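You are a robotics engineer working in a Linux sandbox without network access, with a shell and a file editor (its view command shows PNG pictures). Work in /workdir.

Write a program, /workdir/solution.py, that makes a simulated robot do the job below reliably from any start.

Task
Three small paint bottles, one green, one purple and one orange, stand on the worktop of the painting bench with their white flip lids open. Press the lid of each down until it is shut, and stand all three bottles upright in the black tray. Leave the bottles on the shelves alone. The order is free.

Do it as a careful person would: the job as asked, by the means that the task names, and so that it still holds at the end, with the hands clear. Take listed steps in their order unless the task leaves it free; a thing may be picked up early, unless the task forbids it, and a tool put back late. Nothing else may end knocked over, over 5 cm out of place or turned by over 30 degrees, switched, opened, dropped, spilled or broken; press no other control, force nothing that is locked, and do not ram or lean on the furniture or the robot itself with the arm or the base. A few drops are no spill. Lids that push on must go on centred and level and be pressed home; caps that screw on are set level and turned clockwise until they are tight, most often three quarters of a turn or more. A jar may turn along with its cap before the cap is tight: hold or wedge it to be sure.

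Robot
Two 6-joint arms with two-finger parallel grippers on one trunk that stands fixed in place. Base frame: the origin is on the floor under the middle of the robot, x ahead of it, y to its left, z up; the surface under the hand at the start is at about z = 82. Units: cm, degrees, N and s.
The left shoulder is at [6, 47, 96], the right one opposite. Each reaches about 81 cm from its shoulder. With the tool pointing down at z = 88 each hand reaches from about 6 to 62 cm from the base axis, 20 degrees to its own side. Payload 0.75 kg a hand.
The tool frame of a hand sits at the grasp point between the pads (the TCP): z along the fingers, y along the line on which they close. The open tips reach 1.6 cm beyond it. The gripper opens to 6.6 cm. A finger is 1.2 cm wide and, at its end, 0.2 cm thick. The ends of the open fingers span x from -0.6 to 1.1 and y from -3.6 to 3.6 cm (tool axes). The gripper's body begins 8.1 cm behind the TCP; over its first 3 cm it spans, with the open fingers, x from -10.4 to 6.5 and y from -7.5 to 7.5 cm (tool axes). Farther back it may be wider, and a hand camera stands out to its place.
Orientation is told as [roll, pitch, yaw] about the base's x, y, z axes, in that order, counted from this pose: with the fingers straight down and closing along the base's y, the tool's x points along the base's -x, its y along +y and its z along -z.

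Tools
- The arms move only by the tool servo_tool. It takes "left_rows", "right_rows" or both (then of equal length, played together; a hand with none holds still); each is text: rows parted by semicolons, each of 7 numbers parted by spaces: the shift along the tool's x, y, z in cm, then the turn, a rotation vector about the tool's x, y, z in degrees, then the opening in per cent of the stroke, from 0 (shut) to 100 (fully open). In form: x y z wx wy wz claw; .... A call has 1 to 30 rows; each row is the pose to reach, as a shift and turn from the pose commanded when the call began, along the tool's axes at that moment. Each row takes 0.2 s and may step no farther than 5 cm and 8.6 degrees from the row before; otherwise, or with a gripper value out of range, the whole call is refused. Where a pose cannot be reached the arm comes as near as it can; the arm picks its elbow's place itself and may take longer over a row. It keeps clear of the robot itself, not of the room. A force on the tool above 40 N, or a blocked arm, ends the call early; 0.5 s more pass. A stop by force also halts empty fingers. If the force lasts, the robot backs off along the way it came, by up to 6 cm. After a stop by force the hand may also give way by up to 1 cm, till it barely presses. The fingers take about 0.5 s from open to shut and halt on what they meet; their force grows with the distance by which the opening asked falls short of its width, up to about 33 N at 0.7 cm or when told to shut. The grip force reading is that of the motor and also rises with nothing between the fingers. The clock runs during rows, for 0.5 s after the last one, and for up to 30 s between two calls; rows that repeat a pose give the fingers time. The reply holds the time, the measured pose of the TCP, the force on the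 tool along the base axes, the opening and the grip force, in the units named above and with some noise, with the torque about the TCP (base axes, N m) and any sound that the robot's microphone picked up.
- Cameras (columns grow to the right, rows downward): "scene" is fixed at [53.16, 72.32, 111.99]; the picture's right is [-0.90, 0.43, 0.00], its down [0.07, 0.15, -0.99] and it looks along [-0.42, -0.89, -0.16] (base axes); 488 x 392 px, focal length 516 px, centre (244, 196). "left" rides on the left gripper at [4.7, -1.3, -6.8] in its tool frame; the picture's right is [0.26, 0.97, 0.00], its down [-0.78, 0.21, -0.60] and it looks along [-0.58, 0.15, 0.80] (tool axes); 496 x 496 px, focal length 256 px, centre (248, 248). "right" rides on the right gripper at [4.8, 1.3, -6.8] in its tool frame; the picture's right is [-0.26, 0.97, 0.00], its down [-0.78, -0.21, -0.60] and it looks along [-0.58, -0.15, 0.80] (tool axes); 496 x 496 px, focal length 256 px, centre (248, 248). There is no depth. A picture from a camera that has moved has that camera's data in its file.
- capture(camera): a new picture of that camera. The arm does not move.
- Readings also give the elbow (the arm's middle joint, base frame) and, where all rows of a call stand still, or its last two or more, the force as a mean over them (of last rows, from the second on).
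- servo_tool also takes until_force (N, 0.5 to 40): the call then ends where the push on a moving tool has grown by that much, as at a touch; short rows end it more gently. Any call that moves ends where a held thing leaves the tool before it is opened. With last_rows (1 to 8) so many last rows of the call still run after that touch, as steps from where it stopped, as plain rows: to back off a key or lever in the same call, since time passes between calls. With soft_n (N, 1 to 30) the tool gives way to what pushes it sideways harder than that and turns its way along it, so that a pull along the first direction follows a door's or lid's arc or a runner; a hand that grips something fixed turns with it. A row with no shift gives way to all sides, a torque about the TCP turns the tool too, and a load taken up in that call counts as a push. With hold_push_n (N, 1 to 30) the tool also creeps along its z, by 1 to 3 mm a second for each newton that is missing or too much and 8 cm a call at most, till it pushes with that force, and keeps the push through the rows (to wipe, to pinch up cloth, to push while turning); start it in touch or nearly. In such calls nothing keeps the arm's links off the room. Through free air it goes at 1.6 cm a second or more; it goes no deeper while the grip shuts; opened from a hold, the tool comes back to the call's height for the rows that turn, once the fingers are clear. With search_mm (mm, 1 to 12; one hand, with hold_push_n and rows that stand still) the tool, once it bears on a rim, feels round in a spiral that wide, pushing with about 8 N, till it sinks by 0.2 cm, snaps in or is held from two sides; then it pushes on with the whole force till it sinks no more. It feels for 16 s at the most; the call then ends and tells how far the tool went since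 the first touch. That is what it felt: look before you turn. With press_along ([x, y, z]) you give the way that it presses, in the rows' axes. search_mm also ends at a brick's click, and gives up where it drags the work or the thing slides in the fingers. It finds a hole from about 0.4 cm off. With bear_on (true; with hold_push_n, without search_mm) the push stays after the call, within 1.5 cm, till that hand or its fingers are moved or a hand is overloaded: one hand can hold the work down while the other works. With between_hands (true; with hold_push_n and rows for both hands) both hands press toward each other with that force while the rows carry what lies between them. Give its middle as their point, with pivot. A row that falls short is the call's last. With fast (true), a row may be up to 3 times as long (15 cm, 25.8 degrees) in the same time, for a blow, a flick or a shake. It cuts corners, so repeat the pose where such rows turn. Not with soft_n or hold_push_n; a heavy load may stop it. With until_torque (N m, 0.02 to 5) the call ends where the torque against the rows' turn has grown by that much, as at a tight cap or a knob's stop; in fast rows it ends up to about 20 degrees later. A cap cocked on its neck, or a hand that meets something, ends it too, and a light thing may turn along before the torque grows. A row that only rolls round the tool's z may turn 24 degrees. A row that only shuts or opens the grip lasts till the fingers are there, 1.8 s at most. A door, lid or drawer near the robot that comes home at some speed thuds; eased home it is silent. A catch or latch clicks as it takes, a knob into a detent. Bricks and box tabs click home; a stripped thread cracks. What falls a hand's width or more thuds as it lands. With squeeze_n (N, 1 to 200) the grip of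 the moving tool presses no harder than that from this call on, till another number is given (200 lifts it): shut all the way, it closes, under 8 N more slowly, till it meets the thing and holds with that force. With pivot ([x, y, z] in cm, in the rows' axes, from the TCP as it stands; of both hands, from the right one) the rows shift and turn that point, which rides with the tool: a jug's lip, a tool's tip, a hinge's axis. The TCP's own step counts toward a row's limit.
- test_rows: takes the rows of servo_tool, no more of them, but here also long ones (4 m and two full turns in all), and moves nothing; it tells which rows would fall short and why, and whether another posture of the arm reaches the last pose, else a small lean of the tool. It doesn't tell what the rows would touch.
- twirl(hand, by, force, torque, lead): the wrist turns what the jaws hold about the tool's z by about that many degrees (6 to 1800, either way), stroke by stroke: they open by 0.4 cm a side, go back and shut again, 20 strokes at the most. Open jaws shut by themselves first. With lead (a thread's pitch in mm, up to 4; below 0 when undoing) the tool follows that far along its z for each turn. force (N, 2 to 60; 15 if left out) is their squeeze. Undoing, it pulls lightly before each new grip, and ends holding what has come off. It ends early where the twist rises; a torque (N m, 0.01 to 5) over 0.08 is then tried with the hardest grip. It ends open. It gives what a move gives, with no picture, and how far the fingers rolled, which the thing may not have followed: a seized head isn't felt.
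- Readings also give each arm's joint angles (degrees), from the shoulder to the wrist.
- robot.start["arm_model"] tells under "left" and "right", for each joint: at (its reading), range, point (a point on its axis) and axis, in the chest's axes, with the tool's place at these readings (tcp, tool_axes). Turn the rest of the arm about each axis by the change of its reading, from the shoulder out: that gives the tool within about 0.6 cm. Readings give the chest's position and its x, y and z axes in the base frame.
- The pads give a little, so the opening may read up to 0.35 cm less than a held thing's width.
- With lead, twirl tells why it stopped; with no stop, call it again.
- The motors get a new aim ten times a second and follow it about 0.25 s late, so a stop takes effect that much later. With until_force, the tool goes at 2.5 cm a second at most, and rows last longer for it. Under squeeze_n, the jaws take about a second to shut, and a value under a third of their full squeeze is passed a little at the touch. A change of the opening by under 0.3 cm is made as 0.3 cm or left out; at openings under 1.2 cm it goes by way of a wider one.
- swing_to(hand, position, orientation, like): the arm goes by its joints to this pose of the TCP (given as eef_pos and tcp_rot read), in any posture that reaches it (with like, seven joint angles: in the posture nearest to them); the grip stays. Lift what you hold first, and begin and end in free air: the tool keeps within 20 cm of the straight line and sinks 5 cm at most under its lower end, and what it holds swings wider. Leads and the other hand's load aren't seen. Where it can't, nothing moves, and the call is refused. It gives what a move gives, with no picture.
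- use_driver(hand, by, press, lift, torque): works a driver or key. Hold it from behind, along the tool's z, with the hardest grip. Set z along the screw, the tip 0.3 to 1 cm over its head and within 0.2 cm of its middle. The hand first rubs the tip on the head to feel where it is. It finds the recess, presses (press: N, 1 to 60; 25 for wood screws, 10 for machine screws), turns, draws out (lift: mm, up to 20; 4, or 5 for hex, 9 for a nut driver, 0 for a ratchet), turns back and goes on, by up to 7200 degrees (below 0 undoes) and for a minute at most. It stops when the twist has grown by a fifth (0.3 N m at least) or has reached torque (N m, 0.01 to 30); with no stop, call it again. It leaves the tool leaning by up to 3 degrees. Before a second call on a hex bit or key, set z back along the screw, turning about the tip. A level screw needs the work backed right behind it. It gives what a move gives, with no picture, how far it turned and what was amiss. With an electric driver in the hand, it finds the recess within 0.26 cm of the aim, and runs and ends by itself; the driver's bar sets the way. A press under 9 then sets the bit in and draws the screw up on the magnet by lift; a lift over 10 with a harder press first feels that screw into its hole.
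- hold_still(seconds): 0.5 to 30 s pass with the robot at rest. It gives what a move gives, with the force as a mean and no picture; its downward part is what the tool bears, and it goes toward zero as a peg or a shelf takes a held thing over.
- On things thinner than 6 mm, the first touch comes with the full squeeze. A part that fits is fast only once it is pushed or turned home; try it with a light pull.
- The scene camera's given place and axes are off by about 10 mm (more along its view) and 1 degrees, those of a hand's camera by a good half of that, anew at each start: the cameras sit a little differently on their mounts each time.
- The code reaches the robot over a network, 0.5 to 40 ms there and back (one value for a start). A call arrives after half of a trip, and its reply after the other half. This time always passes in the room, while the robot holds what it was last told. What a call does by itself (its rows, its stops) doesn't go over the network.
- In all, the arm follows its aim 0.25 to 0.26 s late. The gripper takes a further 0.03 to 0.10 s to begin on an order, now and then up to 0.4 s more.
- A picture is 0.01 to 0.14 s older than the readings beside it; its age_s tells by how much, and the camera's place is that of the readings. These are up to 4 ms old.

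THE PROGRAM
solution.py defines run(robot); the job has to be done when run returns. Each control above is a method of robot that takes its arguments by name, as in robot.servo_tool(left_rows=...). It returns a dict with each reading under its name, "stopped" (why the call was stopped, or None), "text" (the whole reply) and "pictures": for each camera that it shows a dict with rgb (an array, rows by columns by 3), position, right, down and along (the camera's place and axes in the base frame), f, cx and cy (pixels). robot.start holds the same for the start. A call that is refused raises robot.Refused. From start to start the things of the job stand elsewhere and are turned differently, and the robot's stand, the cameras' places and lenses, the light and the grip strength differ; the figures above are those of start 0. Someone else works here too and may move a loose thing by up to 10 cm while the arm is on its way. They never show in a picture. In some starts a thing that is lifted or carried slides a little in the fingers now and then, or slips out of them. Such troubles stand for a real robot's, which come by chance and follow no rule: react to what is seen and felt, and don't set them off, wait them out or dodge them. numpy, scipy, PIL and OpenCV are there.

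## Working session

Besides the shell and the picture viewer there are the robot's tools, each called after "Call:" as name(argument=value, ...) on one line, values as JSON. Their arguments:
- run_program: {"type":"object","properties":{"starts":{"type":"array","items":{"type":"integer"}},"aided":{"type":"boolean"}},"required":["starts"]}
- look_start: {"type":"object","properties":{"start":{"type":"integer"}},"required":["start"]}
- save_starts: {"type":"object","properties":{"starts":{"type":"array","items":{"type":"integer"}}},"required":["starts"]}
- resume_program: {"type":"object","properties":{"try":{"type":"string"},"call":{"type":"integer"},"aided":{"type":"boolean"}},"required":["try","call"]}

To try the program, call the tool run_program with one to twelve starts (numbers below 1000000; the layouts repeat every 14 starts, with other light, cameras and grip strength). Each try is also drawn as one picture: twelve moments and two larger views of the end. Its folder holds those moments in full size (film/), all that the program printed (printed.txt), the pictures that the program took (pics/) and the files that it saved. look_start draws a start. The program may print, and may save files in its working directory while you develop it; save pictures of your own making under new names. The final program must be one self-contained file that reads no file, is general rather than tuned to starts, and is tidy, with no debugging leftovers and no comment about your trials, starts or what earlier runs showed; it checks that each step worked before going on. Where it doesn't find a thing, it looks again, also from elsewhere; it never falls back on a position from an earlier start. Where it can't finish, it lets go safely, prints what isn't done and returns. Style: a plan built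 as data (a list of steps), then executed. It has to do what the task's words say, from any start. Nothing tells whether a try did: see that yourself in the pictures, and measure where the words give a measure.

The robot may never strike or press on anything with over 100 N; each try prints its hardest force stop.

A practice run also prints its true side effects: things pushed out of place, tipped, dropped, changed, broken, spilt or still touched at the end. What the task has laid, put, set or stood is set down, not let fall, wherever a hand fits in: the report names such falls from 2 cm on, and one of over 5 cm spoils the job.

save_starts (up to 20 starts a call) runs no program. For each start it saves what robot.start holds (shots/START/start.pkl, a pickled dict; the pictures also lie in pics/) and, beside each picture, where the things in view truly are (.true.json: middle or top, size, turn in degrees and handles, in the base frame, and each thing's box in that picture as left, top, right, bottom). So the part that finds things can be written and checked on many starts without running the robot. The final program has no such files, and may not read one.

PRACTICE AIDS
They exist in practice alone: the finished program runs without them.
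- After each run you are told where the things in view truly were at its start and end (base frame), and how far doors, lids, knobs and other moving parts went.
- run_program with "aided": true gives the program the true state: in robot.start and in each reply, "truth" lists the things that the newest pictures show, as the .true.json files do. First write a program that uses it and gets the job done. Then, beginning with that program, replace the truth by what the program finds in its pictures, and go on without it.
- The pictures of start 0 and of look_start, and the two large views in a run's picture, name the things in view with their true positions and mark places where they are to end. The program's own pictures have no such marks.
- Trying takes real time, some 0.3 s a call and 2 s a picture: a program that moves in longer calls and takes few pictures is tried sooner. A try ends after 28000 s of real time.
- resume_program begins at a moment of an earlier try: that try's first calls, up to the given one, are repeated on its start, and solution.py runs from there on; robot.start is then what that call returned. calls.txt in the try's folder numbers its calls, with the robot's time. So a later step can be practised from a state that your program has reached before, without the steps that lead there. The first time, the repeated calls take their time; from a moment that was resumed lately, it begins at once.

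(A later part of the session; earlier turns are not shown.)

```bash
cd /workdir/dev; sed -n 1,370p task.py
```

```text
# ---------------------------------------------------------------- the hands

TRAVEL_HEIGHT = 96.5            # a travelling hand stays above this, clear of all that stands on the bench
HAND_BOXES = np.array([[[-10.4, -7.5, -30.0], [6.5, 7.5, -8.1]], [[2.7, -3.3, -8.1], [6.7, 3.3, -5.8]]])
HAND_CORNERS = np.vstack([grid(box[:, 0], np.linspace(*box[:, 1], 3), box[1:, 2]) for box in HAND_BOXES])


def box_distance(points, boxes):
    outside = np.maximum(boxes[:, None, 0] - points, points - boxes[:, None, 1]).clip(min=0)
    return np.linalg.norm(outside, axis=2).min()


def apart(a, b):
    """The distance between places, seen from above."""
    return np.linalg.norm((a - b)[..., :2], axis=-1)


class Hand(Arm):
    """An arm with its camera."""

    def __init__(self, robot, side):
        super().__init__(robot, side)
        shot = robot.start["pictures"][side]
        self.camera = self.rot.T @ (np.array(shot["position"]) - self.p)
        self.sight = self.rot.T @ unit(np.array(shot["along"]) - 0.5 * np.array(shot["down"]))
        self.correction = np.zeros(6)
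        self.rest = np.array([30.0, 45.0 * np.sign(self.kin.shoulder[1]), 110.0])

    def shot(self):
        return self.robot.capture(camera=self.side)["pictures"][self.side]

    def picture(self):
        return Picture(self.shot(), self.correction).without(finger_parts(self.p, self.rot, self.width, back=7.5))

    def calibrate(self, pictures):
        """Find how the camera sits from where the open fingers show. Returns whether they were found."""
        picture = pictures[-1]
        picture.tone = np.max([other.tone for other in pictures], axis=0)
        dark = ramp(picture.tone[:, :, 0], math.log(125), math.log(100))
        fingers = finger_parts(self.p, self.rot, self.width)
        picture.clear[:] = 0
        for finger in fingers:
            cv2.circle(picture.clear, np.int32(picture.project(finger[0])), 120, 1.0, -1)

        def shape(x):
            return [picture.position + ((finger - picture.position) @ picture.axes.T - x[:3]) @ turn(x[3:]).T @ picture.axes
                    for finger in fingers]

        fits = [fit_outline(picture, shape, [0.4, 0.4, 1.0, 0.5, 0.5, 0.5], [dark, dark], (40, 25, 12, 6, 3, 3),
                            start=[0, 0, depth, 0, 0, 0]) for depth in (-1.5, 0.0, 1.5)]
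        self.correction, found = max(fits, key=lambda fit: fit[1][:, 1].sum())
        return (found[:, 1] > 0.8 * found[:, 0] + 1).all()

    def reaches(self, p, rot, margin=3.0):
        return self.kin.margin(self.kin.solve(p, rot)) > margin

    def bearing(self, p):
        return angle_of(p - self.kin.shoulder)

    def distance(self, p):
        return apart(p, self.kin.shoulder)

    def raised(self, p, rot):
        """The pose lifted to travel height, and drawn in as far as that takes."""
        lowest = p[2] + min((HAND_CORNERS @ rot[2]).min(), TIP * rot[2, 2] - 3.6 * abs(rot[2, 1]))
        p = p + UP * max(0.0, TRAVEL_HEIGHT - lowest)
        for back in np.arange(0.0, 10.0, 0.5):
            if self.reaches(p - back * heading(self.bearing(p)), rot, 0.5):
                return p - back * heading(self.bearing(p)), rot
        return p, rot

    def travel(self, p, rot, **options):
        """Go to a pose over the tops of everything."""
        first, last = self.raised(self.p, self.rot), self.raised(p, rot)
        a, b = self.kin.solve(*first, self.q), self.kin.solve(*last)
        if self.kin.margin(a) < 0 or self.kin.margin(b) < 0:
            raise Trouble("a pose is out of the %s arm's reach" % self.side)
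        count = 1 + int(max(np.linalg.norm(last[0] - first[0]) / 3.0, np.abs(b - a).max() / 7.0))
        poses = [self.raised(*self.kin.pose(q)) for q in np.linspace(a, b, count + 1)]
        poses += [(point, rot) for point in np.linspace(last[0], p, 2 + int(np.linalg.norm(last[0] - p) / 1.5))[1:]]
        self.expect(self.follow(poses, **options))

    def go(self, p, rot=None, **options):
        self.expect(self.move(p, rot, **options))

    def expect(self, stopped):
        if stopped:
            raise Trouble("the %s arm was %s" % (self.side, stopped))

    def back_out(self, distance):
        """Draw the fingers straight back, as far of the way as the arm can."""
        for way in np.arange(distance, 0.0, -1.0):
            if self.reaches(self.p - way * self.rot[:, 2], self.rot, 0.5):
                return self.go(self.p - way * self.rot[:, 2], step=1.2)

    def park(self):
        if np.linalg.norm(self.p - self.rest) > 3:
            self.travel(self.rest, tool_axes(0), opening=FULL_OPENING)

    def view(self, target, distance, slant, swing=0.0):
        """Put the camera where the target shows above the fingers, seen at a slant from the vertical."""
        for share, more in grid([1.0, 0.5, 0.0], np.arange(0, 45, 5)):
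            rot = tool_axes(self.bearing(target) + share * swing, 10.0 - slant - more)
            p, _ = self.raised(target - rot @ (distance * self.sight + self.camera), rot)
            if self.reaches(p, rot):
                return self.travel(p, rot, opening=FULL_OPENING)
        raise Trouble("the %s camera cannot be brought to bear" % self.side)


# ---------------------------------------------------------------- what is known of the bench

SURVEY = [(38, 22), (38, -24), (36, 0), (49, 22), (49, -26), (38, 42), (38, -44), (50, 0), (52, 42), (52, -44),
          (27, 20), (27, -20), (27, 0)]
GROUND = grid(np.arange(10.0, 76.0), np.arange(-70.0, 71.0), [TABLE]).reshape(66, 141, 3)
LID_ANGLES = (0.0, 30.0, 45.0, 60.0, 80.0, LID_OPEN, 125.0)
LID_SHUT = 10.0


class Bench:
    """The bottles, the tray and the free room, as the hands' cameras have seen them."""

    def __init__(self, hands):
        self.hands = hands
        self.bottles, self.tray = {}, None
        self.shut = set()
        self.seen_from = {}
        self.swings = {colour: itertools.cycle((0, 45, -45)) for colour in COLOURS}
        self.bare = np.zeros(GROUND.shape[:2], np.float32)
        self.free = np.zeros_like(self.bare)

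    def take(self, hand):
        """Make room for a hand by parking the other."""
        for other in self.hands:
            if other is not hand:
                other.park()
        return hand

    def nearest_hand(self, p):
        return min(self.hands, key=lambda hand: hand.distance(p))

    def others(self, colour):
        return [bottle for name, bottle in self.bottles.items() if name != colour]

    def in_tray(self, bottle):
        return bottle.stands() and self.tray.holds(bottle.top, -BODY_RADIUS)

    def free_room(self, points):
        """How far the worktop is bare around some points (rows by columns by 3)."""
        return sample(self.free, (points - GROUND[0, 0])[..., 1::-1])

    def look(self, hand):
        """Take a picture, and add what it shows of bare worktop to the map of free room."""
        picture = hand.picture()
        near = np.linalg.norm(GROUND - picture.position, axis=2) < 55
        self.bare = np.maximum(self.bare, near * sample(picture.wood * picture.clear, picture.project(GROUND)))
        for bottle in self.bottles.values():
            self.bare[apart(GROUND[:, :, None], bottle.spheres()).min(axis=2) < 3.5] = 1
        known = self.bare if self.tray is None else np.maximum(self.bare, self.tray.holds(GROUND, 2.0))
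        self.free = cv2.distanceTransform(np.uint8(cv2.blur(known, (3, 3)) > 0.45), cv2.DIST_L2, 5)
        return picture

    def record(self, picture, bottle):
        self.bottles[bottle.colour] = bottle.levelled()
        self.seen_from[bottle.colour] = np.linalg.norm(bottle.top - picture.position)
        return self.bottles[bottle.colour]

    def note(self, picture, wanted=()):
        """Search a picture for the tray and the bottles. Returns the names of what it shows."""
        seen = set()
        for colour in COLOURS:
            old = self.bottles.get(colour)
            lids = [old.lid if old else LID_OPEN]
            if colour in wanted and colour not in self.shut:
                lids += [lid for lid in (LID_OPEN, 45.0, 0.0) if abs(lid - lids[0]) > 15]
            poses = (False, True) if old and (colour in wanted or not old.stands()) else (False,)
            found = [find_bottle(picture, colour, lids, lying) for lying in poses]
            new = max(filter(None, found), key=lambda bottle: bottle.merit, default=None)
            distance = np.linalg.norm(new.top - picture.position) if new else math.inf
            if distance < 45:
                seen.add(colour)
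                if (not old or distance < self.seen_from[colour] or new.stands() != old.stands()
                        or apart(new.top, old.top) > 0.5 + 0.09 * distance):
                    self.record(picture, new)
        tray = find_tray(picture)
        if tray:
            self.tray = tray.levelled()
            seen.add("tray")
        return seen

    def search(self, names):
        """Look over the bench, first where these things last were. Returns those that were not found."""
        missing = set(names)
        last = {colour: bottle.waist() for colour, bottle in self.bottles.items()}
        if self.tray:
            last["tray"] = self.tray.middle
        spots = [last[name][:2] for name in sorted(missing & set(last))] + SURVEY
        spots = [np.array([x, y, TABLE + 4]) for x, y in spots]
        while missing and spots:
            if missing <= set(last):
                spots.sort(key=lambda spot: min(apart(spot, last[name]) for name in missing))
            spot = spots.pop(0)
            hand = self.take(self.nearest_hand(spot))
            hand.view(spot, 34.0, 35.0)
            missing -= self.note(self.look(hand), missing)
        return missing

    def track(self, picture, colour, reach, lids=None, swing=12):
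        """Find a bottle again near where it was; None if it is not there."""
        old = self.bottles[colour]
        distance = np.linalg.norm(old.top - picture.position)
        view = picture.without([part for other in self.others(colour) for part in other.parts()
                                if np.linalg.norm(other.top - picture.position) < distance])
        shut = colour in self.shut
        guesses = [Bottle(colour, old.top, old.axes @ turn([0, 0, angle]), lid) for lid in ([0.0] if shut else lids or [old.lid])
                   for angle in (np.arange(-swing, swing + 1, 12) if lid > LID_SHUT else [0])]
        slant = 3.5 if old.stands() else 8.0
        new = best_bottle(view, guesses, reach, [1, 1, 0.8, slant, slant, 12, 0.1 if shut else 8], support=0.5)
        if new is None or new.stands() != old.stands():
            return None
        areas = paint_areas(view, new)
        return None if max(areas.values()) > 2 * areas[colour] + 1 else self.record(picture, new)

    def inspect(self, colour):
        """Look closely at a bottle, searching for it if need be."""
        for _ in range(4):
            waist = self.bottles[colour].waist()
            hand = self.take(self.nearest_hand(waist))
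            hand.view(waist + 1.5 * UP, 17.0 if self.bottles[colour].stands() else 22.0, 28.0, next(self.swings[colour]))
            picture = self.look(hand)
            seen = self.note(picture)
            bottle = self.track(picture, colour, 3.0, LID_ANGLES, 180)
            if bottle and apart(bottle.waist(), waist) < 5:
                return bottle
            if colour not in seen and self.search([colour]):
                break
        raise Trouble("the %s bottle could not be made out" % colour)


# ---------------------------------------------------------------- planning the hands' poses

LID_PRESSABLE, LID_FOLDED = 58.0, 42.0
PINCH_OPENING, GRASP_OPENING = 4.8, 5.2
CARRY_LIFT = 4.2                # of a carried bottle over the worktop: just over the tray's rim


class OutOfReach(Trouble):
    """No hand can do a step with the bottle where it is."""


def pinch_pose(bottle, flip, lean, roll):
    """Fingers on both sides of the lid; the hand leans toward the hinge and rolls in the lid's plane."""
    normal = bottle.axes @ turn([0, bottle.lid, 0]) @ UP
    rot = turn(roll * normal) @ bottle.axes @ turn([0, lean, 0]) @ turn([0, 0, flip]) @ TOOL_DOWN
    return bottle.on_lid([0, 0, 0.4]) - 1.0 * rot[:, 2], rot


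def folded_pose(bottle, p, rot, angle):
    hinge, swing = bottle.point(HINGE), turn(-angle * bottle.axes[:, 1])
    return hinge + swing @ (p - hinge), swing @ rot


def press_pose(bottle, rot, lid):
    """The shut fingers' tip on the lid's top, near its front."""
    normal = bottle.axes @ turn([0, lid, 0]) @ UP
    tip = bottle.on_lid([-0.55, 0, 0.8], lid) + normal * (np.abs(normal @ rot) @ [0.5, 0.15, 0])
    return tip - TIP * rot[:, 2], rot


def grasp_pose(bottle, rot):
    """Fingers on both sides of the waist; a lying bottle is taken square, with the tips clear of the worktop."""
    if bottle.stands():
        return bottle.waist(), rot
    across = unit(np.cross(bottle.axes[:, 2], UP))
    rot = turn(righting(rot[:, 1], across * np.sign(across @ rot[:, 1]))) @ rot
    return bottle.waist() - 0.8 * rot[:, 2], rot


class Planner:
    """Chooses, for each thing to be done, the hand and the pose with the most room."""

    def __init__(self, bench):
        self.bench, self.hands = bench, bench.hands

    def cost(self, hand, poses, colour, opening, slack=0.0, carried=False):
        """How awkward the worst of some poses at a bottle is; infinite if one is out of reach or touches something."""
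        half = opening / 2
        boxes = np.vstack([HAND_BOXES, [[[-1.2, -half - 0.8, -2.0], [1.5, half + 0.8, TIP]],
                                        [[-2.4, -half - 2.0, -8.1], [3.2, half + 2.0, -2.0]]]])
        worst, q = 0.0, None
        for p, rot in poses:
            q = hand.kin.solve(p, rot, q)
            margin = hand.kin.margin(q)
            if margin < 4 - 6 * slack:
                return math.inf
            corners = p + HAND_CORNERS @ rot.T
            gap = min([(corners[:, 2] - TABLE - 1.0 - Tray.HEIGHT * self.bench.tray.holds(corners, 2.0)).min()]
                      + [box_distance((bottle.spheres() - p) @ rot, HAND_BOXES if name == colour else boxes) - BODY_RADIUS
                         for name, bottle in self.bench.bottles.items() if not (carried and name == colour)])
            if gap < 0.7 - slack:
                return math.inf
            clutter = ramp(self.bench.free_room(corners[None])[0], 3.0, 0.0) * ramp(corners[:, 0], 25.0, 30.0)
            low = ramp(corners[:, 2], 95.0, 88.0) * (0.2 + clutter)
            stretch = ramp(q[2], 62.0, 30.0)        # a straight elbow turns its friction into a large force reading
            worst = max(worst, 15 * ramp(margin, 14.0, 4.0) + 50 * stretch + 25 * ramp(gap, 2.0, 0.5) + 40 * low.max())
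        return worst

    def cheapest(self, options, colour, opening, carried=False):
        """Of options (bias, hand, poses, choice), the least sum of bias and cost, with its hand and choice."""
        best = (math.inf, None, None)
        for bias, hand, poses, choice in sorted(options, key=lambda option: option[0]):
            if bias >= best[0]:
                break
            total = bias + self.cost(hand, poses, colour, opening, carried=carried)
            if total < best[0]:
                best = total, hand, choice
        return best

    def choose(self, options, colour, opening):
        _, hand, choice = self.cheapest(options, colour, opening)
        if hand is None:
            raise OutOfReach("no hand can get at the %s bottle" % colour)
        return hand, choice

    def fold(self, bottle):
        """The hand, its pinch and the angle of the stroke that swing the lid forward."""
        def poses(p, rot, stroke):
            yield p - 6.5 * rot[:, 2], rot
            for angle in np.linspace(0, stroke, 4):
                last, last_rot = folded_pose(bottle, p, rot, angle)
                yield last, last_rot
            yield last - 3 * last_rot[:, 2], last_rot

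        needed, options = min(bottle.lid - LID_FOLDED, 65.0), []
        for pinch in grid([0, 180], np.arange(-30, 51, 5), [0, -15, 15, -30, 30]):
            p, rot = pinch_pose(bottle, *pinch)
            for hand, stroke in itertools.product(self.hands, {min(needed, most) for most in (65, 42, 30, 20)}):
                bias = abs(pinch[1] - stroke / 2) / 2 + abs(pinch[2]) + pinch[0] / 60 + 2 * (needed - stroke)
                options.append((bias + hand.distance(p) / 2, hand, poses(p, rot, stroke), (pinch, stroke)))
        return self.choose(options, bottle.colour, PINCH_OPENING)

    def press(self, bottle):
        """The hand and its turn for pressing the lid; its camera is to see the lid from the side."""
        options = []
        for hand, (lean, swing) in itertools.product(self.hands, grid(np.arange(0, 51, 10), np.arange(-180, 180, 15))):
            rot = tool_axes(hand.bearing(bottle.top) + swing, -lean)
            first, last = press_pose(bottle, rot, bottle.lid)[0], press_pose(bottle, rot, 0.0)[0]
            bias = lean + abs(swing) / 15 + 12 * abs(rot[:, 1] @ bottle.axes[:, 1]) + hand.distance(bottle.top) / 2
            options.append((bias, hand, [(first - 6 * rot[:, 2], rot), (first, rot), (last - 2 * UP, rot)], rot))
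        return self.choose(options, bottle.colour, 0.0)

    @staticmethod
    def visit(p, rot):
        """The poses by which a hand comes to a bottle and lifts it, or sets it down and leaves it."""
        return [(p - 8 * rot[:, 2], rot), (p - 4 * rot[:, 2], rot), (p - 0.5 * UP, rot), (p + (CARRY_LIFT + 0.3) * UP, rot)]

    def stand_up(self, bottle):
        """The hand and its turn for taking a lying bottle so that it can be swung upright where it is."""
        options, swing = [], righting(bottle.axes[:, 2], UP)
        for hand, (flip, lean) in itertools.product(self.hands, grid([0, 180], np.arange(20, 46, 3))):
            rot = turn([0, 0, angle_of(bottle.axes[:, 2])]) @ turn([0, lean, 0]) @ turn([0, 0, flip]) @ TOOL_DOWN
            p, rot = grasp_pose(bottle, rot)
            end = np.array([*p[:2], TABLE + BOTTLE_HEIGHT - GRASP_DEPTH + 0.4])
            arc = [(p + share * (end - p) + CARRY_LIFT * UP, turn(share * swing) @ rot) for share in np.linspace(0, 1, 5)]
            options.append((hand.distance(p) / 2, hand, self.visit(p, rot) + arc + self.visit(end, arc[-1][1]), rot))
        return self.choose(options, bottle.colour, GRASP_OPENING)

    def tray_spots(self, hand, colour):
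        """Free spots in the tray with their biases: room is kept on the near side for bottles still to come."""
```

```bash
cd /workdir/dev; sed -n 370,740p task.py; cat dbg.py; cat folds.py; cat t11.py; cat t12.py
```

```text
        """Free spots in the tray with their biases: room is kept on the near side for bottles still to come."""
        tray, others = self.bench.tray, self.bench.others(colour)
        waiting = sum(self.bench.nearest_hand(other.top) is hand for other in others if not tray.holds(other.top))

        def is_free(spot):
            return all(apart(spot, other.spheres()).min() > 5.0 for other in others)

        row = sorted((tray.point([x, 0, Tray.FLOOR]) for x in (-6.3, 0, 6.3)), key=hand.distance)
        row = [spot for spot in row if is_free(spot)] or row
        wanted = row[min(waiting, len(row) - 1)]
        spots = tray.point(grid(np.linspace(-6.3, 6.3, 5), [-2.8, 0, 2.8], [Tray.FLOOR]))
        return [(5 * apart(spot, wanted), spot) for spot in spots if is_free(spot)]

    def bench_spots(self, hand, colour):
        """Roomy spots on the worktop, as near to the tray as that allows."""
        tray, spots = self.bench.tray, grid(np.arange(28.0, 45.0, 4), np.arange(-48.0, 49.0, 4), [TABLE])
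        room = np.min([self.bench.free_room(spots[None])[0]]
                      + [apart(spots[:, None], other.spheres()).min(axis=1) - 3 for other in self.bench.others(colour)], axis=0)
        biases = apart(spots, tray.middle) + np.abs(spots[:, 0] - 36) + 60 * ramp(room, 10.0, 5.0) + 30 * tray.holds(spots, 9.0)
        return [(biases[k], spots[k]) for k in np.argsort(biases) if room[k] > 5 and not tray.holds(spots[k], 6.0)][:12]

    def drop(self, hand, bottle, lean, spots):
        """The cheapest of some spots for a bottle held with this lean: its cost, the hand, the spot and the turn."""
        height = BOTTLE_HEIGHT - GRASP_DEPTH if bottle.stands() else BODY_RADIUS + 0.8
        options = []
        for (bias, spot), swing in itertools.product(spots(hand, bottle.colour), np.arange(-120, 121, 15)):
            rot = tool_axes(hand.bearing(spot) + swing, -lean)
            options.append((bias + abs(swing) / (10 if bottle.stands() else 1), hand, self.visit(spot + height * UP, rot), (spot, rot)))
        return self.cheapest(options, bottle.colour, GRASP_OPENING, carried=True)

    def carry(self, bottle, spots):
        """The hand, its turn at the grasp and its lean, with which a bottle can go to one of some spots."""
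        best, along = (math.inf,), angle_of(bottle.axes[:, 2])
        for lean, hand in itertools.product(range(10, 56, 5) if bottle.stands() else (0, 15, -15, 30), self.hands):
            if lean >= best[0]:
                continue
            bearing, options = hand.bearing(bottle.top), []
            for yaw in bearing + np.arange(-120, 121, 15) if bottle.stands() else (along, along + 180):
                p, rot = grasp_pose(bottle, tool_axes(yaw, -lean))
                options.append((abs(lean) + abs(wrap(yaw - bearing)) / 10, hand, self.visit(p, rot), rot))
            total, _, rot = self.cheapest(options, bottle.colour, GRASP_OPENING)
            if total < best[0]:
                total += self.drop(hand, bottle, lean, spots)[0]
                if total < best[0]:
                    best = total, hand, rot, lean
        if best[0] == math.inf:
            raise OutOfReach("no hand can carry the %s bottle there" % bottle.colour)
        return best[1:]

    def route(self, load, spot, rot):
        """Poses that take a held bottle over a spot, low and round other things."""
        hand, colour, start = load.hand, load.pose.colour, load.bottle().waist()
        vias = np.vstack([(start + spot) / 2, grid(np.arange(22.0, 60.0, 2), np.arange(-56.0, 57.0, 2), [TABLE])])
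        shares = np.linspace(0, 1, 16)[:, None]
        ways = np.concatenate([start + shares * (vias - start)[:, None], vias[:, None] + shares * (spot - vias)[:, None]], axis=1)
        ways[:, :, 2] = TABLE + CARRY_LIFT
        toll = 1 + 3 * ramp(self.bench.free_room(ways), 5.0, 1.0)
        for other in self.bench.others(colour):
            gaps = apart(ways[:, :, None], other.spheres()).min(axis=2) - (0 if load.bottle().stands() else 4)
            toll += 8 * ramp(gaps, 6.5, 4.5) + 200 * ramp(gaps, 4.8, 3.8)
        lengths = np.linalg.norm(np.diff(ways, axis=1), axis=2)
        swing = turn_of(rot @ hand.rot.T)
        swings = [swing] if np.linalg.norm(swing) < 90 else [swing, swing - 360 * unit(swing)]
        for k, swing in itertools.product(np.argsort((lengths * toll[:, 1:]).sum(axis=1))[:150], swings):
            along = np.append(0, np.cumsum(lengths[k] + 1e-6))
            count = 2 + int(max(along[-1] / 1.5, np.linalg.norm(swing) / 5))
            eased = (1 - np.cos(np.linspace(0, math.pi, count + 1)[1:])) / 2
            poses = [load.hand_pose(np.array([np.interp(share * along[-1], along, way) for way in ways[k].T]),
                                    turn(share * swing) @ hand.rot) for share in eased]
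            if self.cost(hand, poses, colour, 2 * BODY_RADIUS, slack=0.5, carried=True) < math.inf:
                return poses
        raise Trouble("there is no way to carry the %s bottle" % colour)


# ---------------------------------------------------------------- the job

class Job:
    """The steps of the work, and the handling they are made of."""

    def __init__(self, robot):
        self.hands = [Hand(robot, "left"), Hand(robot, "right")]
        self.bench = Bench(self.hands)
        self.planner = Planner(self.bench)
        self.load = None
        self.done = set()
        self.presses = dict.fromkeys(COLOURS, 0)
        self.failures = dict.fromkeys(COLOURS, 0)

    # ------------------------------------------------------------ handling

    def aim(self, hand, colour, pose_for, gaps, opening):
        """Close in on a pose at a bottle, along the fingers, looking again at each of the gaps left."""
        bench = self.bench
        p, rot = pose_for(bench.bottles[colour])
        bench.take(hand).travel(p - gaps[0] * rot[:, 2], rot, opening=opening)
        for gap, next_gap in zip(gaps, gaps[1:] + (0.0,)):
            for _ in range(3):
                old = bench.bottles[colour]
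                new = bench.track(bench.look(hand), colour, 3.0 if gap == gaps[0] else 1.5)
                if new is None or abs(new.lid - old.lid) > 20:
                    raise Trouble("the %s bottle is not as it was" % colour)
                p, rot = pose_for(new)
                if np.linalg.norm(np.cross(p - hand.p, rot[:, 2])) < 0.7:
                    break
                hand.go(p - gap * rot[:, 2], rot, step=1.2)
            if self.planner.cost(hand, [(p, rot)], colour, opening, slack=0.6) == math.inf:
                raise Trouble("there is no room for the hand at the %s bottle" % colour)
            hand.go(p - next_gap * rot[:, 2], rot, step=1.0, within=0.15)
        return new

    def fold(self, bottle):
        """Swing the lid forward between the fingers: pushed from behind, it would tip the bottle over."""
        hand, (pinch, stroke) = self.planner.fold(bottle)
        bottle = self.aim(hand, bottle.colour, lambda seen: pinch_pose(seen, *pinch), (6.5, 2.0), PINCH_OPENING)
        hand.grip(0.0, squeeze_n=15)
        if not 1.8 < hand.width < 3.0:
            raise Trouble("the %s bottle's lid was missed" % bottle.colour)
        poses = [folded_pose(bottle, hand.p, hand.rot, angle) for angle in np.linspace(0, stroke, 21)[1:]]
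        down = (-UP @ hand.kin.pose(hand.command)[1]).tolist()
        hand.expect(hand.follow(poses, free=False, hold_push_n=2, press_along=down))    # keeps the bottle on its foot
        bottle.lid -= stroke
        hand.grip(PINCH_OPENING)
        hand.back_out(5.0)

    def press(self, bottle):
        """Press the lid down along its arc with the shut fingers until it clicks."""
        hand, rot = self.planner.press(bottle)
        colour, clicks = bottle.colour, hand.clicks

        def above(seen):
            return press_pose(seen, rot, seen.lid)[0] + 0.8 * UP

        self.bench.take(hand).travel(above(bottle) - 3.5 * rot[:, 2], rot, opening=FULL_OPENING)
        lids = {max(0.0, bottle.lid + change) for change in (-28, -14, 0, 14, 28)}
        bottle = self.bench.track(self.bench.look(hand), colour, 3.0, lids)
        if bottle is None:
            raise Trouble("the %s bottle is not where it was" % colour)
        if bottle.lid > LID_PRESSABLE + 3:
            return
        hand.go(above(bottle) - 2.0 * rot[:, 2], rot, opening=0.0, step=0.7, rest=4)
        hand.go(above(bottle), rot, step=0.7, within=0.15)
        poses = [press_pose(bottle, rot, lid) for lid in np.linspace(bottle.lid, 0.0, 2 + int(abs(bottle.lid) / 5))]
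        home = poses[-1][0]
        for depth in (0.3, 0.7, 1.1, 1.5, 1.9):
            hand.expect(hand.follow(poses + [(home - depth * UP, rot)], free=False))
            poses = []
            if hand.clicks > clicks or hand.p[2] - (home[2] - depth) > 1.2:
                break
        self.presses[colour] += 1
        bottle.lid = 0.0
        hand.go(hand.p + 3.0 * UP, step=0.8)

    def pick(self, hand, bottle, rot):
        """Take a bottle by its waist and lift it."""
        colour = bottle.colour
        bottle = self.aim(hand, colour, lambda seen: grasp_pose(seen, rot), (8.0, 4.0), GRASP_OPENING)
        hand.grip(0.0, squeeze_n=20)
        if not 2.7 < hand.width < 3.6:
            raise Trouble("the %s bottle was missed" % colour)
        self.load = Load(hand, bottle, hand.picture())
        self.load.floor = bottle.lowest()
        hand.go(hand.p + CARRY_LIFT * UP, step=1.0)
        self.check_load()

    def check_load(self):
        """See how the bottle sits in the fingers. Returns the picture."""
        picture = self.load.hand.picture()
        if self.load.hand.width > 2.0:
            self.load.follow(picture)
        if self.load.hand.width < 2.0 or self.load.match < 0.5:
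            raise Trouble("the %s bottle has slipped" % self.load.pose.colour)
        return picture

    def righted(self, rot):
        """The turn of the hand, nearest to this one, that has the held bottle upright."""
        return turn(righting(rot @ self.load.pose.axes[:, 2], UP)) @ rot

    def set_down(self, spot, rot):
        """Lower the held bottle until the hand no longer follows its command, and let go."""
        load, hand = self.load, self.load.hand
        p, rot = load.hand_pose(spot, rot)
        hand.go(p + 1.0 * UP, rot, step=0.8, within=0.3)
        for depth in (0.5, 1.0, 1.5, 2.0):
            hand.go(p - depth * UP, rot, step=0.3, free=False)
            if hand.p[2] - (p[2] - depth) > 0.35:
                break
        self.let_go()

    def let_go(self):
        load, hand = self.load, self.load.hand
        self.bench.bottles[load.pose.colour] = load.bottle().levelled()
        self.bench.seen_from[load.pose.colour] = math.inf
        self.load = None
        hand.grip(GRASP_OPENING)
        hand.back_out(8.0)

    def tray_shift(self, picture, spot):
        """How far the tray lies from where it was thought to be, as seen from over a spot in it."""
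        tray, load = self.bench.tray, self.load
        view = picture.without([part for bottle in self.bench.others(load.pose.colour) + [load.bottle()]
                                for part in bottle.parts()], border=14)
        pixels = view.project(spot + rings((3.0, 0), (2.0, 0), (1.0, 0))[None])
        clear = sample(view.clear, pixels)
        seen = fit_tray(view, tray, 0.15)
        shift = (seen.point((spot - tray.middle) @ tray.axes) - spot) * [1, 1, 0] if seen else np.zeros(3)
        if np.linalg.norm(shift) > 2.5 or (clear * (1 - sample(view.dark, pixels))).sum() > 0.15 * clear.sum() + 1:
            raise Trouble("the spot in the tray is not as it was")
        return shift

    def carry(self, bottle, spots):
        """Take a bottle to the best of some spots."""
        hand, rot, lean = self.planner.carry(bottle, spots)
        self.pick(hand, bottle, rot)
        _, able, choice = self.planner.drop(hand, bottle, lean, spots)
        if able is None:
            raise Trouble("no spot for the %s bottle can be reached" % bottle.colour)
        spot, rot = choice
        level = self.righted if bottle.stands() else np.array
        hand.expect(hand.follow(self.planner.route(self.load, spot, level(rot))))
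        picture = self.check_load()
        if self.bench.tray.holds(spot):
            spot = spot + self.tray_shift(picture, spot)
        self.set_down(spot, level(rot))

    def stand_up(self, bottle):
        """Swing a lying bottle upright and set it on its foot."""
        hand, rot = self.planner.stand_up(bottle)
        self.pick(hand, bottle, rot)
        spot = np.array([*self.load.origin[:2], TABLE + Tray.FLOOR * self.bench.tray.holds(self.load.origin)])
        swing = righting(self.load.bottle().axes[:, 2], UP)
        hand.expect(hand.follow([self.load.hand_pose(spot + 2.5 * UP, turn(share * swing) @ hand.rot)
                                 for share in np.linspace(0, 1, 24)[1:]]))
        self.check_load()
        self.set_down(spot, self.righted(hand.rot))

    def recover(self):
        """Set down what is held, and draw the hands back."""
        load = self.load
        if load and load.hand.width > 2.0:
            try:
                load.follow(load.hand.picture())
                spot = np.array([*load.origin[:2], TABLE + Tray.FLOOR * self.bench.tray.holds(load.origin)])
                rot = self.righted(load.hand.rot) if load.bottle().axes[2, 2] > 0.7 else load.hand.rot
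                if apart(load.bottle().waist(), spot) > 2:
                    load.hand.expect(load.hand.follow(self.planner.route(load, spot, rot)))
                self.set_down(spot, rot)
            except Trouble:
                if self.load and load.hand.width > 2.0:
                    load.hand.move(load.hand.p - (load.bottle().lowest() - TABLE) * UP, step=0.4, free=False)
        if self.load:
            self.let_go()
        for hand in self.hands:
            if hand.p[2] < TRAVEL_HEIGHT:
                hand.grip(max(hand.opening, PINCH_OPENING))
                hand.back_out(6.0)

    # ------------------------------------------------------------ the steps

    def calibrate_cameras(self):
        self.clear_hands()
        for hand in self.hands:
            pictures = []
            for yaw, pitch in ((0, 0), (-35, -12), (25, 10), (-60, 5)):
                hand.travel(hand.rest, tool_axes(yaw * np.sign(hand.rest[1]), pitch), opening=FULL_OPENING)
                pictures.append(Picture(hand.shot()))
                if len(pictures) > 1 and hand.calibrate(pictures):
                    break

    def find_things(self):
        missing = self.bench.search(["tray"] + self.colours_in_play())
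        if "tray" in missing:
            raise Trouble("the tray was not found")
        for colour in missing:
            self.failures[colour] += FAILURES // 2

    def set_aside_for(self, action, colour, *arguments):
        """Do something with a bottle; where no hand can, first move it to a roomier spot."""
        try:
            action(self.bench.bottles[colour], *arguments)
        except OutOfReach:
            self.carry(self.bench.bottles[colour], self.planner.bench_spots)
            action(self.bench.inspect(colour), *arguments)

    def make_ready(self, colour):
        """Look at the bottle, and stand it up if it has fallen over."""
        if not self.bench.inspect(colour).stands():
            self.set_aside_for(self.stand_up, colour)
            if not self.bench.inspect(colour).stands():
                raise Trouble("the %s bottle does not stand" % colour)

    def shut_lid(self, colour):
        for _ in range(6):
            if colour in self.bench.shut:
                return
            clicks, presses = sum(hand.clicks for hand in self.hands), self.presses[colour]
            self.set_aside_for(self.fold if self.bench.bottles[colour].lid > LID_PRESSABLE else self.press, colour)
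            if sum(hand.clicks for hand in self.hands) > clicks:
                self.bench.shut.add(colour)
                self.bench.bottles[colour].lid = 0.0
            elif self.presses[colour] > presses:
                bottle = self.bench.inspect(colour)
                if not bottle.stands():
                    raise Trouble("the %s bottle has fallen over" % colour)
                if bottle.lid < LID_SHUT and presses:
                    self.bench.shut.add(colour)
        raise Trouble("the %s bottle's lid is not shut" % colour)

    def put_in_tray(self, colour):
        if not self.bench.in_tray(self.bench.bottles[colour]):
            self.set_aside_for(self.carry, colour, self.planner.tray_spots)
        self.confirm(colour)

    def confirm(self, colour):
        self.done.discard(colour)
        if not self.bench.in_tray(self.bench.inspect(colour)):
            raise Trouble("the %s bottle does not stand in the tray" % colour)
        self.done.add(colour)

    def clear_hands(self):
        for hand in self.hands:
            hand.park()

    # ------------------------------------------------------------ the plan

    def colours_in_play(self):
        return [colour for colour in COLOURS if self.failures[colour] < FAILURES]

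    def plan(self):
        """The steps still to be done; the bottle nearest to the tray goes first and clears the way for the next."""
        bench = self.bench
        colours = [colour for colour in self.colours_in_play() if colour in bench.bottles]
        colours.sort(key=lambda colour: (self.failures[colour] // 2, apart(bench.bottles[colour].top, bench.tray.middle)))
        steps = [(step, colour) for colour in colours if colour not in self.done
                 for step in (self.make_ready, self.shut_lid, self.put_in_tray)]
        return steps + [(self.confirm, colour) for colour in colours]


FAILURES, ROUNDS = 8, 16


def run(robot):
    job = Job(robot)

    def execute(steps):
        """Carry out steps until one fails. Returns whether all worked."""
        for step, *colour in steps:
            try:
                step(*colour)
            except (Trouble, robot.Refused) as trouble:
                print("%s: %s" % (step.__name__, trouble))
                if colour:
                    job.failures[colour[0]] += 1
                if step != job.recover:
                    execute([(job.recover,)])
                return False
        return True

    execute([(job.calibrate_cameras,)])
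    for _ in range(ROUNDS):
        if execute([(job.find_things,)]) and execute(job.plan()) and job.done >= set(job.colours_in_play()):
            break
    execute([(job.clear_hands,)])
    for colour in COLOURS:
        if colour not in job.bench.shut:
            print("Not done: the %s bottle's lid is not shut." % colour)
        if colour not in job.done:
            print("Not done: the %s bottle does not stand in the tray." % colour)


import pickle as _pk, functools as _ft, time as _tm
np.set_printoptions(suppress=True,linewidth=200,precision=2)
_out=open('log.txt','w'); _PICS=[]; _S={'truth':None,'t':0,'n':0}
def log(*a):
    _out.write('%6.1f '%_S['t']+' '.join(str(np.round(x,2)) if isinstance(x,(np.ndarray,float,np.floating)) else str(x) for x in a)+'\n'); _out.flush()
def _desc(v):
    if isinstance(v,Bottle): return '<%s %s h%.0f lid%.0f tilt%.0f%s>'%(v.colour,np.round(v.top,1),angle_of(v.axes[:,0]),v.lid,math.degrees(math.acos(min(1,v.axes[2,2]))),' s%.2f m%.0f'%(v.support,v.merit) if hasattr(v,'merit') else '')
    if isinstance(v,Tray): return '<tray %s %.0f s%.2f>'%(np.round(v.middle,1),angle_of(v.axes[:,0]),getattr(v,'support',0))
    if isinstance(v,Arm): return v.side
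    if isinstance(v,Picture): return 'pic%d'%getattr(v,'n',-1)
    if isinstance(v,np.ndarray) and v.shape==(3,3): return 'R(yaw%.0f lean%.0f)'%(angle_of(-v[:,0]),math.degrees(math.acos(min(1,-v[2,2]))))
    if isinstance(v,(tuple,list)): return '('+' '.join(map(_desc,v[:5]))+')'
    if isinstance(v,(float,np.floating,np.ndarray)): return str(np.round(v,1))
    if callable(v) or isinstance(v,(Job,Bench,Planner)): return ''
    return str(v)
def _truth(p,rad=7):
    s=''
    for t in _S['truth'] or []:
        if ('lid' in t['name'] or 'bottle' in t['name']) and np.hypot(*(np.array(t['centre'][:2])-p[:2]))<rad and t['centre'][2]<105:
            s+=f" lid {t['now']}" if 'lid' in t['name'] else f" btl {t['centre']} tilt {t['tilt']} h {wrap(t['yaw']+90)}"
    return s
def _wrap(owner,name,enter=False):
    get=owner.get if isinstance(owner,dict) else lambda n:getattr(owner,n,None)
    f=get(name)
    if f is None: return
    @_ft.wraps(f)
    def g(*a,**k):
        if enter: log('>>',name,*map(_desc,a))
        t=_tm.process_time()
        try: r=f(*a,**k)
        except Trouble as e: log('!!',name,e); raise
        pics=[x for x in a if isinstance(x,Picture)]
        if pics and isinstance(r,(Bottle,Tray)) and hasattr(pics[0],'n'): _PICS[pics[0].n]['fits'].append((name,r.parts()))
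        if not enter and name!='fit_tray' and not (name.startswith('find_') and r is None): log('  ',name,*[_desc(x) for x in a if not isinstance(x,list)][:4],'->',_desc(r),'%.1fs'%(_tm.process_time()-t))
        return r
    if isinstance(owner,dict): owner[name]=g
    else: setattr(owner,name,g)
for _n in ('fold','press','carry','pick','set_down','shut_lid','put_in_tray','recover','stand_up','make_ready','confirm','find_things'): _wrap(Job,_n,True)
for _n in ('search','inspect'): _wrap(Bench,_n,True)
for _n in ('fold','press','carry','stand_up'): _wrap(Planner,_n)
_wrap(Job,'tray_shift'); _wrap(Bench,'track')
for _n in ('find_bottle','find_tray','fit_tray'): _wrap(globals(),_n)
_follow=Load.follow
def _follow2(self,picture):
    _follow(self,picture); log('   load pic%d'%picture.n,'slip',self.slip,'match',self.match,_desc(self.bottle())); _PICS[picture.n]['fits'].append(('load',self.bottle().parts()))
Load.follow=_follow2
_wrap(Hand,'calibrate')
_read=Arm.read
def _read2(self,reply):
    _read(self,reply); _S['t']=reply['time']; _S['truth']=reply.get('truth'); _S['n']+=1
    heard=[l for l in reply.get('text','').split('\n') if 'heard' in l]
    if self.p[2]<99 or heard or reply.get('stopped'): log('      .',self.side[0],self.p,reply[self.side+'_tcp_rot'],'w',self.width,'f',reply[self.side+'_contact_force'],_truth(self.p),*heard,reply.get('stopped') or '')
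Arm.read=_read2
_shot=Hand.shot
def _shot2(self):
    r=self.robot.capture(camera=self.side); pic=r['pictures'][self.side]
    _PICS.append(dict(side=self.side,pic=pic,p=self.p.copy(),rot=self.rot.copy(),width=self.width,q=self.q.copy(),truth=r.get('truth'),corr=self.correction.copy(),fits=[],t=_S['t']))
    return pic
Hand.shot=_shot2
_picture=Hand.picture
def _picture2(self):
    P=_picture(self); P.n=len(_PICS)-1; return P
Hand.picture=_picture2
_run=run
def run(robot):
    try: _run(robot)
    finally: _pk.dump(_PICS,open('pics.pkl','wb'))
import sys,glob,re
for d in sorted(glob.glob('/workdir/runs/%s*'%sys.argv[1])):
    L=open(d+'/log.txt').read().split('\n')
    for i,l in enumerate(L):
        if '>> fold' in l:
            j=i+1
            while j<len(L) and '>>' not in L[j]: j+=1
            blk=L[i:j]; tr=[x for x in blk if 'track' in x]; held=[x for x in blk if re.search(r' w 2\.[2-6]',x)]
            print(d.split('/')[-1],blk[1].split('->')[-1][:32], tr[-1].split('->')[-1][:45] if tr else '')
            for x in held: print('     ',x[14:175])
            k=[n for n,x in enumerate(blk) if x in held]
            if k and k[-1]+1<len(blk): print('      after',blk[k[-1]+1].split(']',3)[-1][:70])
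from lib import *
import pickle,time,sys
np.set_printoptions(suppress=True,linewidth=170,precision=1)
L=pickle.load(open('/tmp/layouts.pkl','rb'))
class R: pass
def setup(n):
    r=R(); r.start=pickle.load(open('/workdir/shots/%d/start.pkl'%n,'rb'))
    J=Job(r); B=J.bench; B.free[:]=10
    bs=[t for t in L[n] if 'bottle' in t[0] and t[1][2]<88]; tr=[t for t in L[n] if 'tray' in t[0]][0]
    B.tray=Tray([*tr[1][:2],82],turn([0,0,tr[3]]))
    for c,t in zip(('green','purple','orange'),bs): B.bottles[c]=Bottle(c,[*t[1][:2],91.1],turn([0,0,t[3]+90]),100)
    return J,B,J.planner
def fake(h,b,rot):
    h.p,h.rot=grasp_pose(b,rot); ld=Load.__new__(Load); ld.hand=h; ld.pose=b.moved(h.rot.T,h.p,np.zeros(3)); h.p=h.p+4.2*UP; return ld
if __name__=='__main__':
  for n in range(14):
    J,B,P=setup(n); s=''; t0=time.time()
    for c in sorted(COLOURS,key=lambda c:apart(B.bottles[c].top,B.tray.middle)):
        b=B.bottles[c]
        while b.lid>LID_PRESSABLE:
            h,(pinch,stroke)=P.fold(b); b.lid-=stroke; s+=' %s%s%.0f'%(h.side[0],pinch,stroke)
        h,rot=P.press(b); s+=' P%.0f'%math.degrees(math.acos(min(1,-rot[2,2]))); b.lid=0
        h,rot,lean=P.carry(b,P.tray_spots); spot,rot2=P.drop(h,b,lean,P.tray_spots)[2]
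        Q=P.route(fake(h,b,rot),spot,rot2)
        s+=' %s%d %s n%d |'%(h.side[0],lean,((spot-B.tray.middle)@B.tray.axes)[:2],len(Q)); b.top=spot+9.1*UP
    print(n,s,'%.1fs'%(time.time()-t0))
from t11 import *
J,B,P=setup(0); B.bottles={}
for xy in [(30,40),(38,30),(30,15),(44,15),(38,6),(46,40),(38,-9),(38,-15)]:
    s=''
    for a in range(0,360,30):
        b=Bottle('green',np.array([*xy,83.6])+4.5*heading(a),turn([0,0,a])@turn([0,90,0]),0); B.bottles['green']=b
        try: h,rot=P.stand_up(b); s+=' %s%2.0f%s'%(h.side[0],math.degrees(math.acos(-rot[2,2])),'+' if rot[2,0]>0 else '-')
        except OutOfReach:
            try: h,rot,lean=P.carry(b,P.bench_spots); s+=' c%3d'%lean
            except OutOfReach: s+=' ----'
    print(xy,s)
```

```bash
cd /workdir/dev; ls /tmp/layouts.pkl || cp layouts.pkl /tmp/; time python t12.py; grep -n "def fold" -A18 old/*.py | tail -40; ls old; ls ../runs | tail -20
```

```text
/tmp/layouts.pkl
(30, 40)  l35+ l32+ l32+ l32+ l32+ l35- l35- l32+ l32+ l32+ l32+ l35+
(38, 30)  l32+ l32+ l32+ l32+ c  0 c  0 c  0 l32+ l32+ l32+ l32+ c  0
(30, 15)  l32+ l32+ l35+ c  0 c  0 c  0 l38- l32+ l26+ l26+ c  0 l26+
(44, 15)  c  0 l26+ l38+ c  0 c  0 c  0 c  0 c  0 l26+ l23+ c  0 c  0
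(38, 6)  c  0 c  0 c  0 c  0 c  0 c  0 c  0 l38+ l23+ c  0 c  0 c  0
(46, 40)  l29+ l32+ l32+ l32+ l38+ c  0 c  0 c  0 l32+ l32+ l32+ l29+
(38, -9)  c  0 c  0 c  0 c  0 c  0 c  0 c  0 c  0 c  0 c  0 c  0 c  0
(38, -15)  c  0 c  0 c  0 c  0 c  0 c  0 c  0 c  0 c  0 c  0 c  0 c  0
old/task.py:275:    def folded(bottle, p, rot, angle):
old/task.py-276-        hinge, swing = bottle.point(HINGE), turn(-angle * bottle.axes[:, 1])
old/task.py-277-        return hinge + swing @ (p - hinge), swing @ rot
old/task.py-278-
old/task.py-279-    def plan_fold(self, bottle):
old/task.py-280-        """The best way to swing the lid forward: the hand, its pinch and the angle of the stroke."""
old/task.py-281-        needed, options = min(bottle.lid - LID_FOLDED, 65.0), []
old/task.py-282-        for hand in self.hands:
old/task.py-283-            for pinch in grid([0, 180], np.arange(-30, 51, 5), [0, -15, 15, -30, 30]):
old/task.py-284-                p, rot = self.pinch_pose(bottle, *pinch)
old/task.py-285-                if not hand.reaches(p, rot):
old/task.py-286-                    continue
old/task.py-287-                for stroke in {needed, min(needed, 42.0), min(needed, 30.0), min(needed, 20.0)}:
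old/task.py-288-                    bias = (abs(pinch[1] - stroke / 2) / 2 + abs(pinch[2]) + pinch[0] / 60 + 2 * (needed - stroke)
old/task.py-289-                            + hand.distance(p) / 2)
old/task.py-290-                    options.append((bias, hand, pinch, stroke, p, rot))
old/task.py-291-        best = (math.inf,)
old/task.py-292-        for bias, hand, pinch, stroke, p, rot in sorted(options, key=lambda option: option[0]):
old/task.py-293-            if bias >= best[0]:
--
old/task.py:408:    def fold(self, bottle):
old/task.py-409-        """Swing the lid forward between the fingers: pushed from behind, it would tip the bottle over."""
old/task.py-410-        hand, pinch, stroke = self.plan_fold(bottle)
old/task.py-411-        bottle = self.aim(hand, bottle.colour, lambda seen: self.pinch_pose(seen, *pinch), (6.5, 2.0), PINCH_OPENING)
old/task.py-412-        hand.grip(0.0, squeeze_n=15)
old/task.py-413-        if 1.8 < hand.width < 3.0:
old/task.py-414-            arc = [self.folded(bottle, hand.p, hand.rot, angle) for angle in np.linspace(0, stroke, 2 + int(stroke / 3.5))[1:]]
old/task.py-415-            hand.expect(hand.follow([(p - min(0.3, 0.15 * (k + 1)) * UP, rot) for k, (p, rot) in enumerate(arc)], free=False))
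old/task.py-416-            bottle.lid -= stroke
old/task.py-417-        hand.grip(PINCH_OPENING)
old/task.py-418-        hand.back_out(5.0)
old/task.py-419-
old/task.py-420-    def press(self, bottle):
old/task.py-421-        """Press the lid down along its arc with the shut fingers until it clicks."""
old/task.py-422-        hand, rot = self.plan_press(bottle)
old/task.py-423-
old/task.py-424-        def above(seen):
old/task.py-425-            return self.press_pose(seen, rot, seen.lid)[0] + 0.8 * UP, rot
old/task.py-426-
core.py
models.py
task.py
vision.py
002_start0
003_start0
004_start0
005_start0
006_start1
006_start13
006_start2
006_start4
006_start6
006_start9
007_start0
007_start4
008_start10
008_start3
008_start4
008_start5
008_start7
008_start8
009_start3
009_start8
real	0m10.896s
user	0m10.391s
sys	0m0.131s
```

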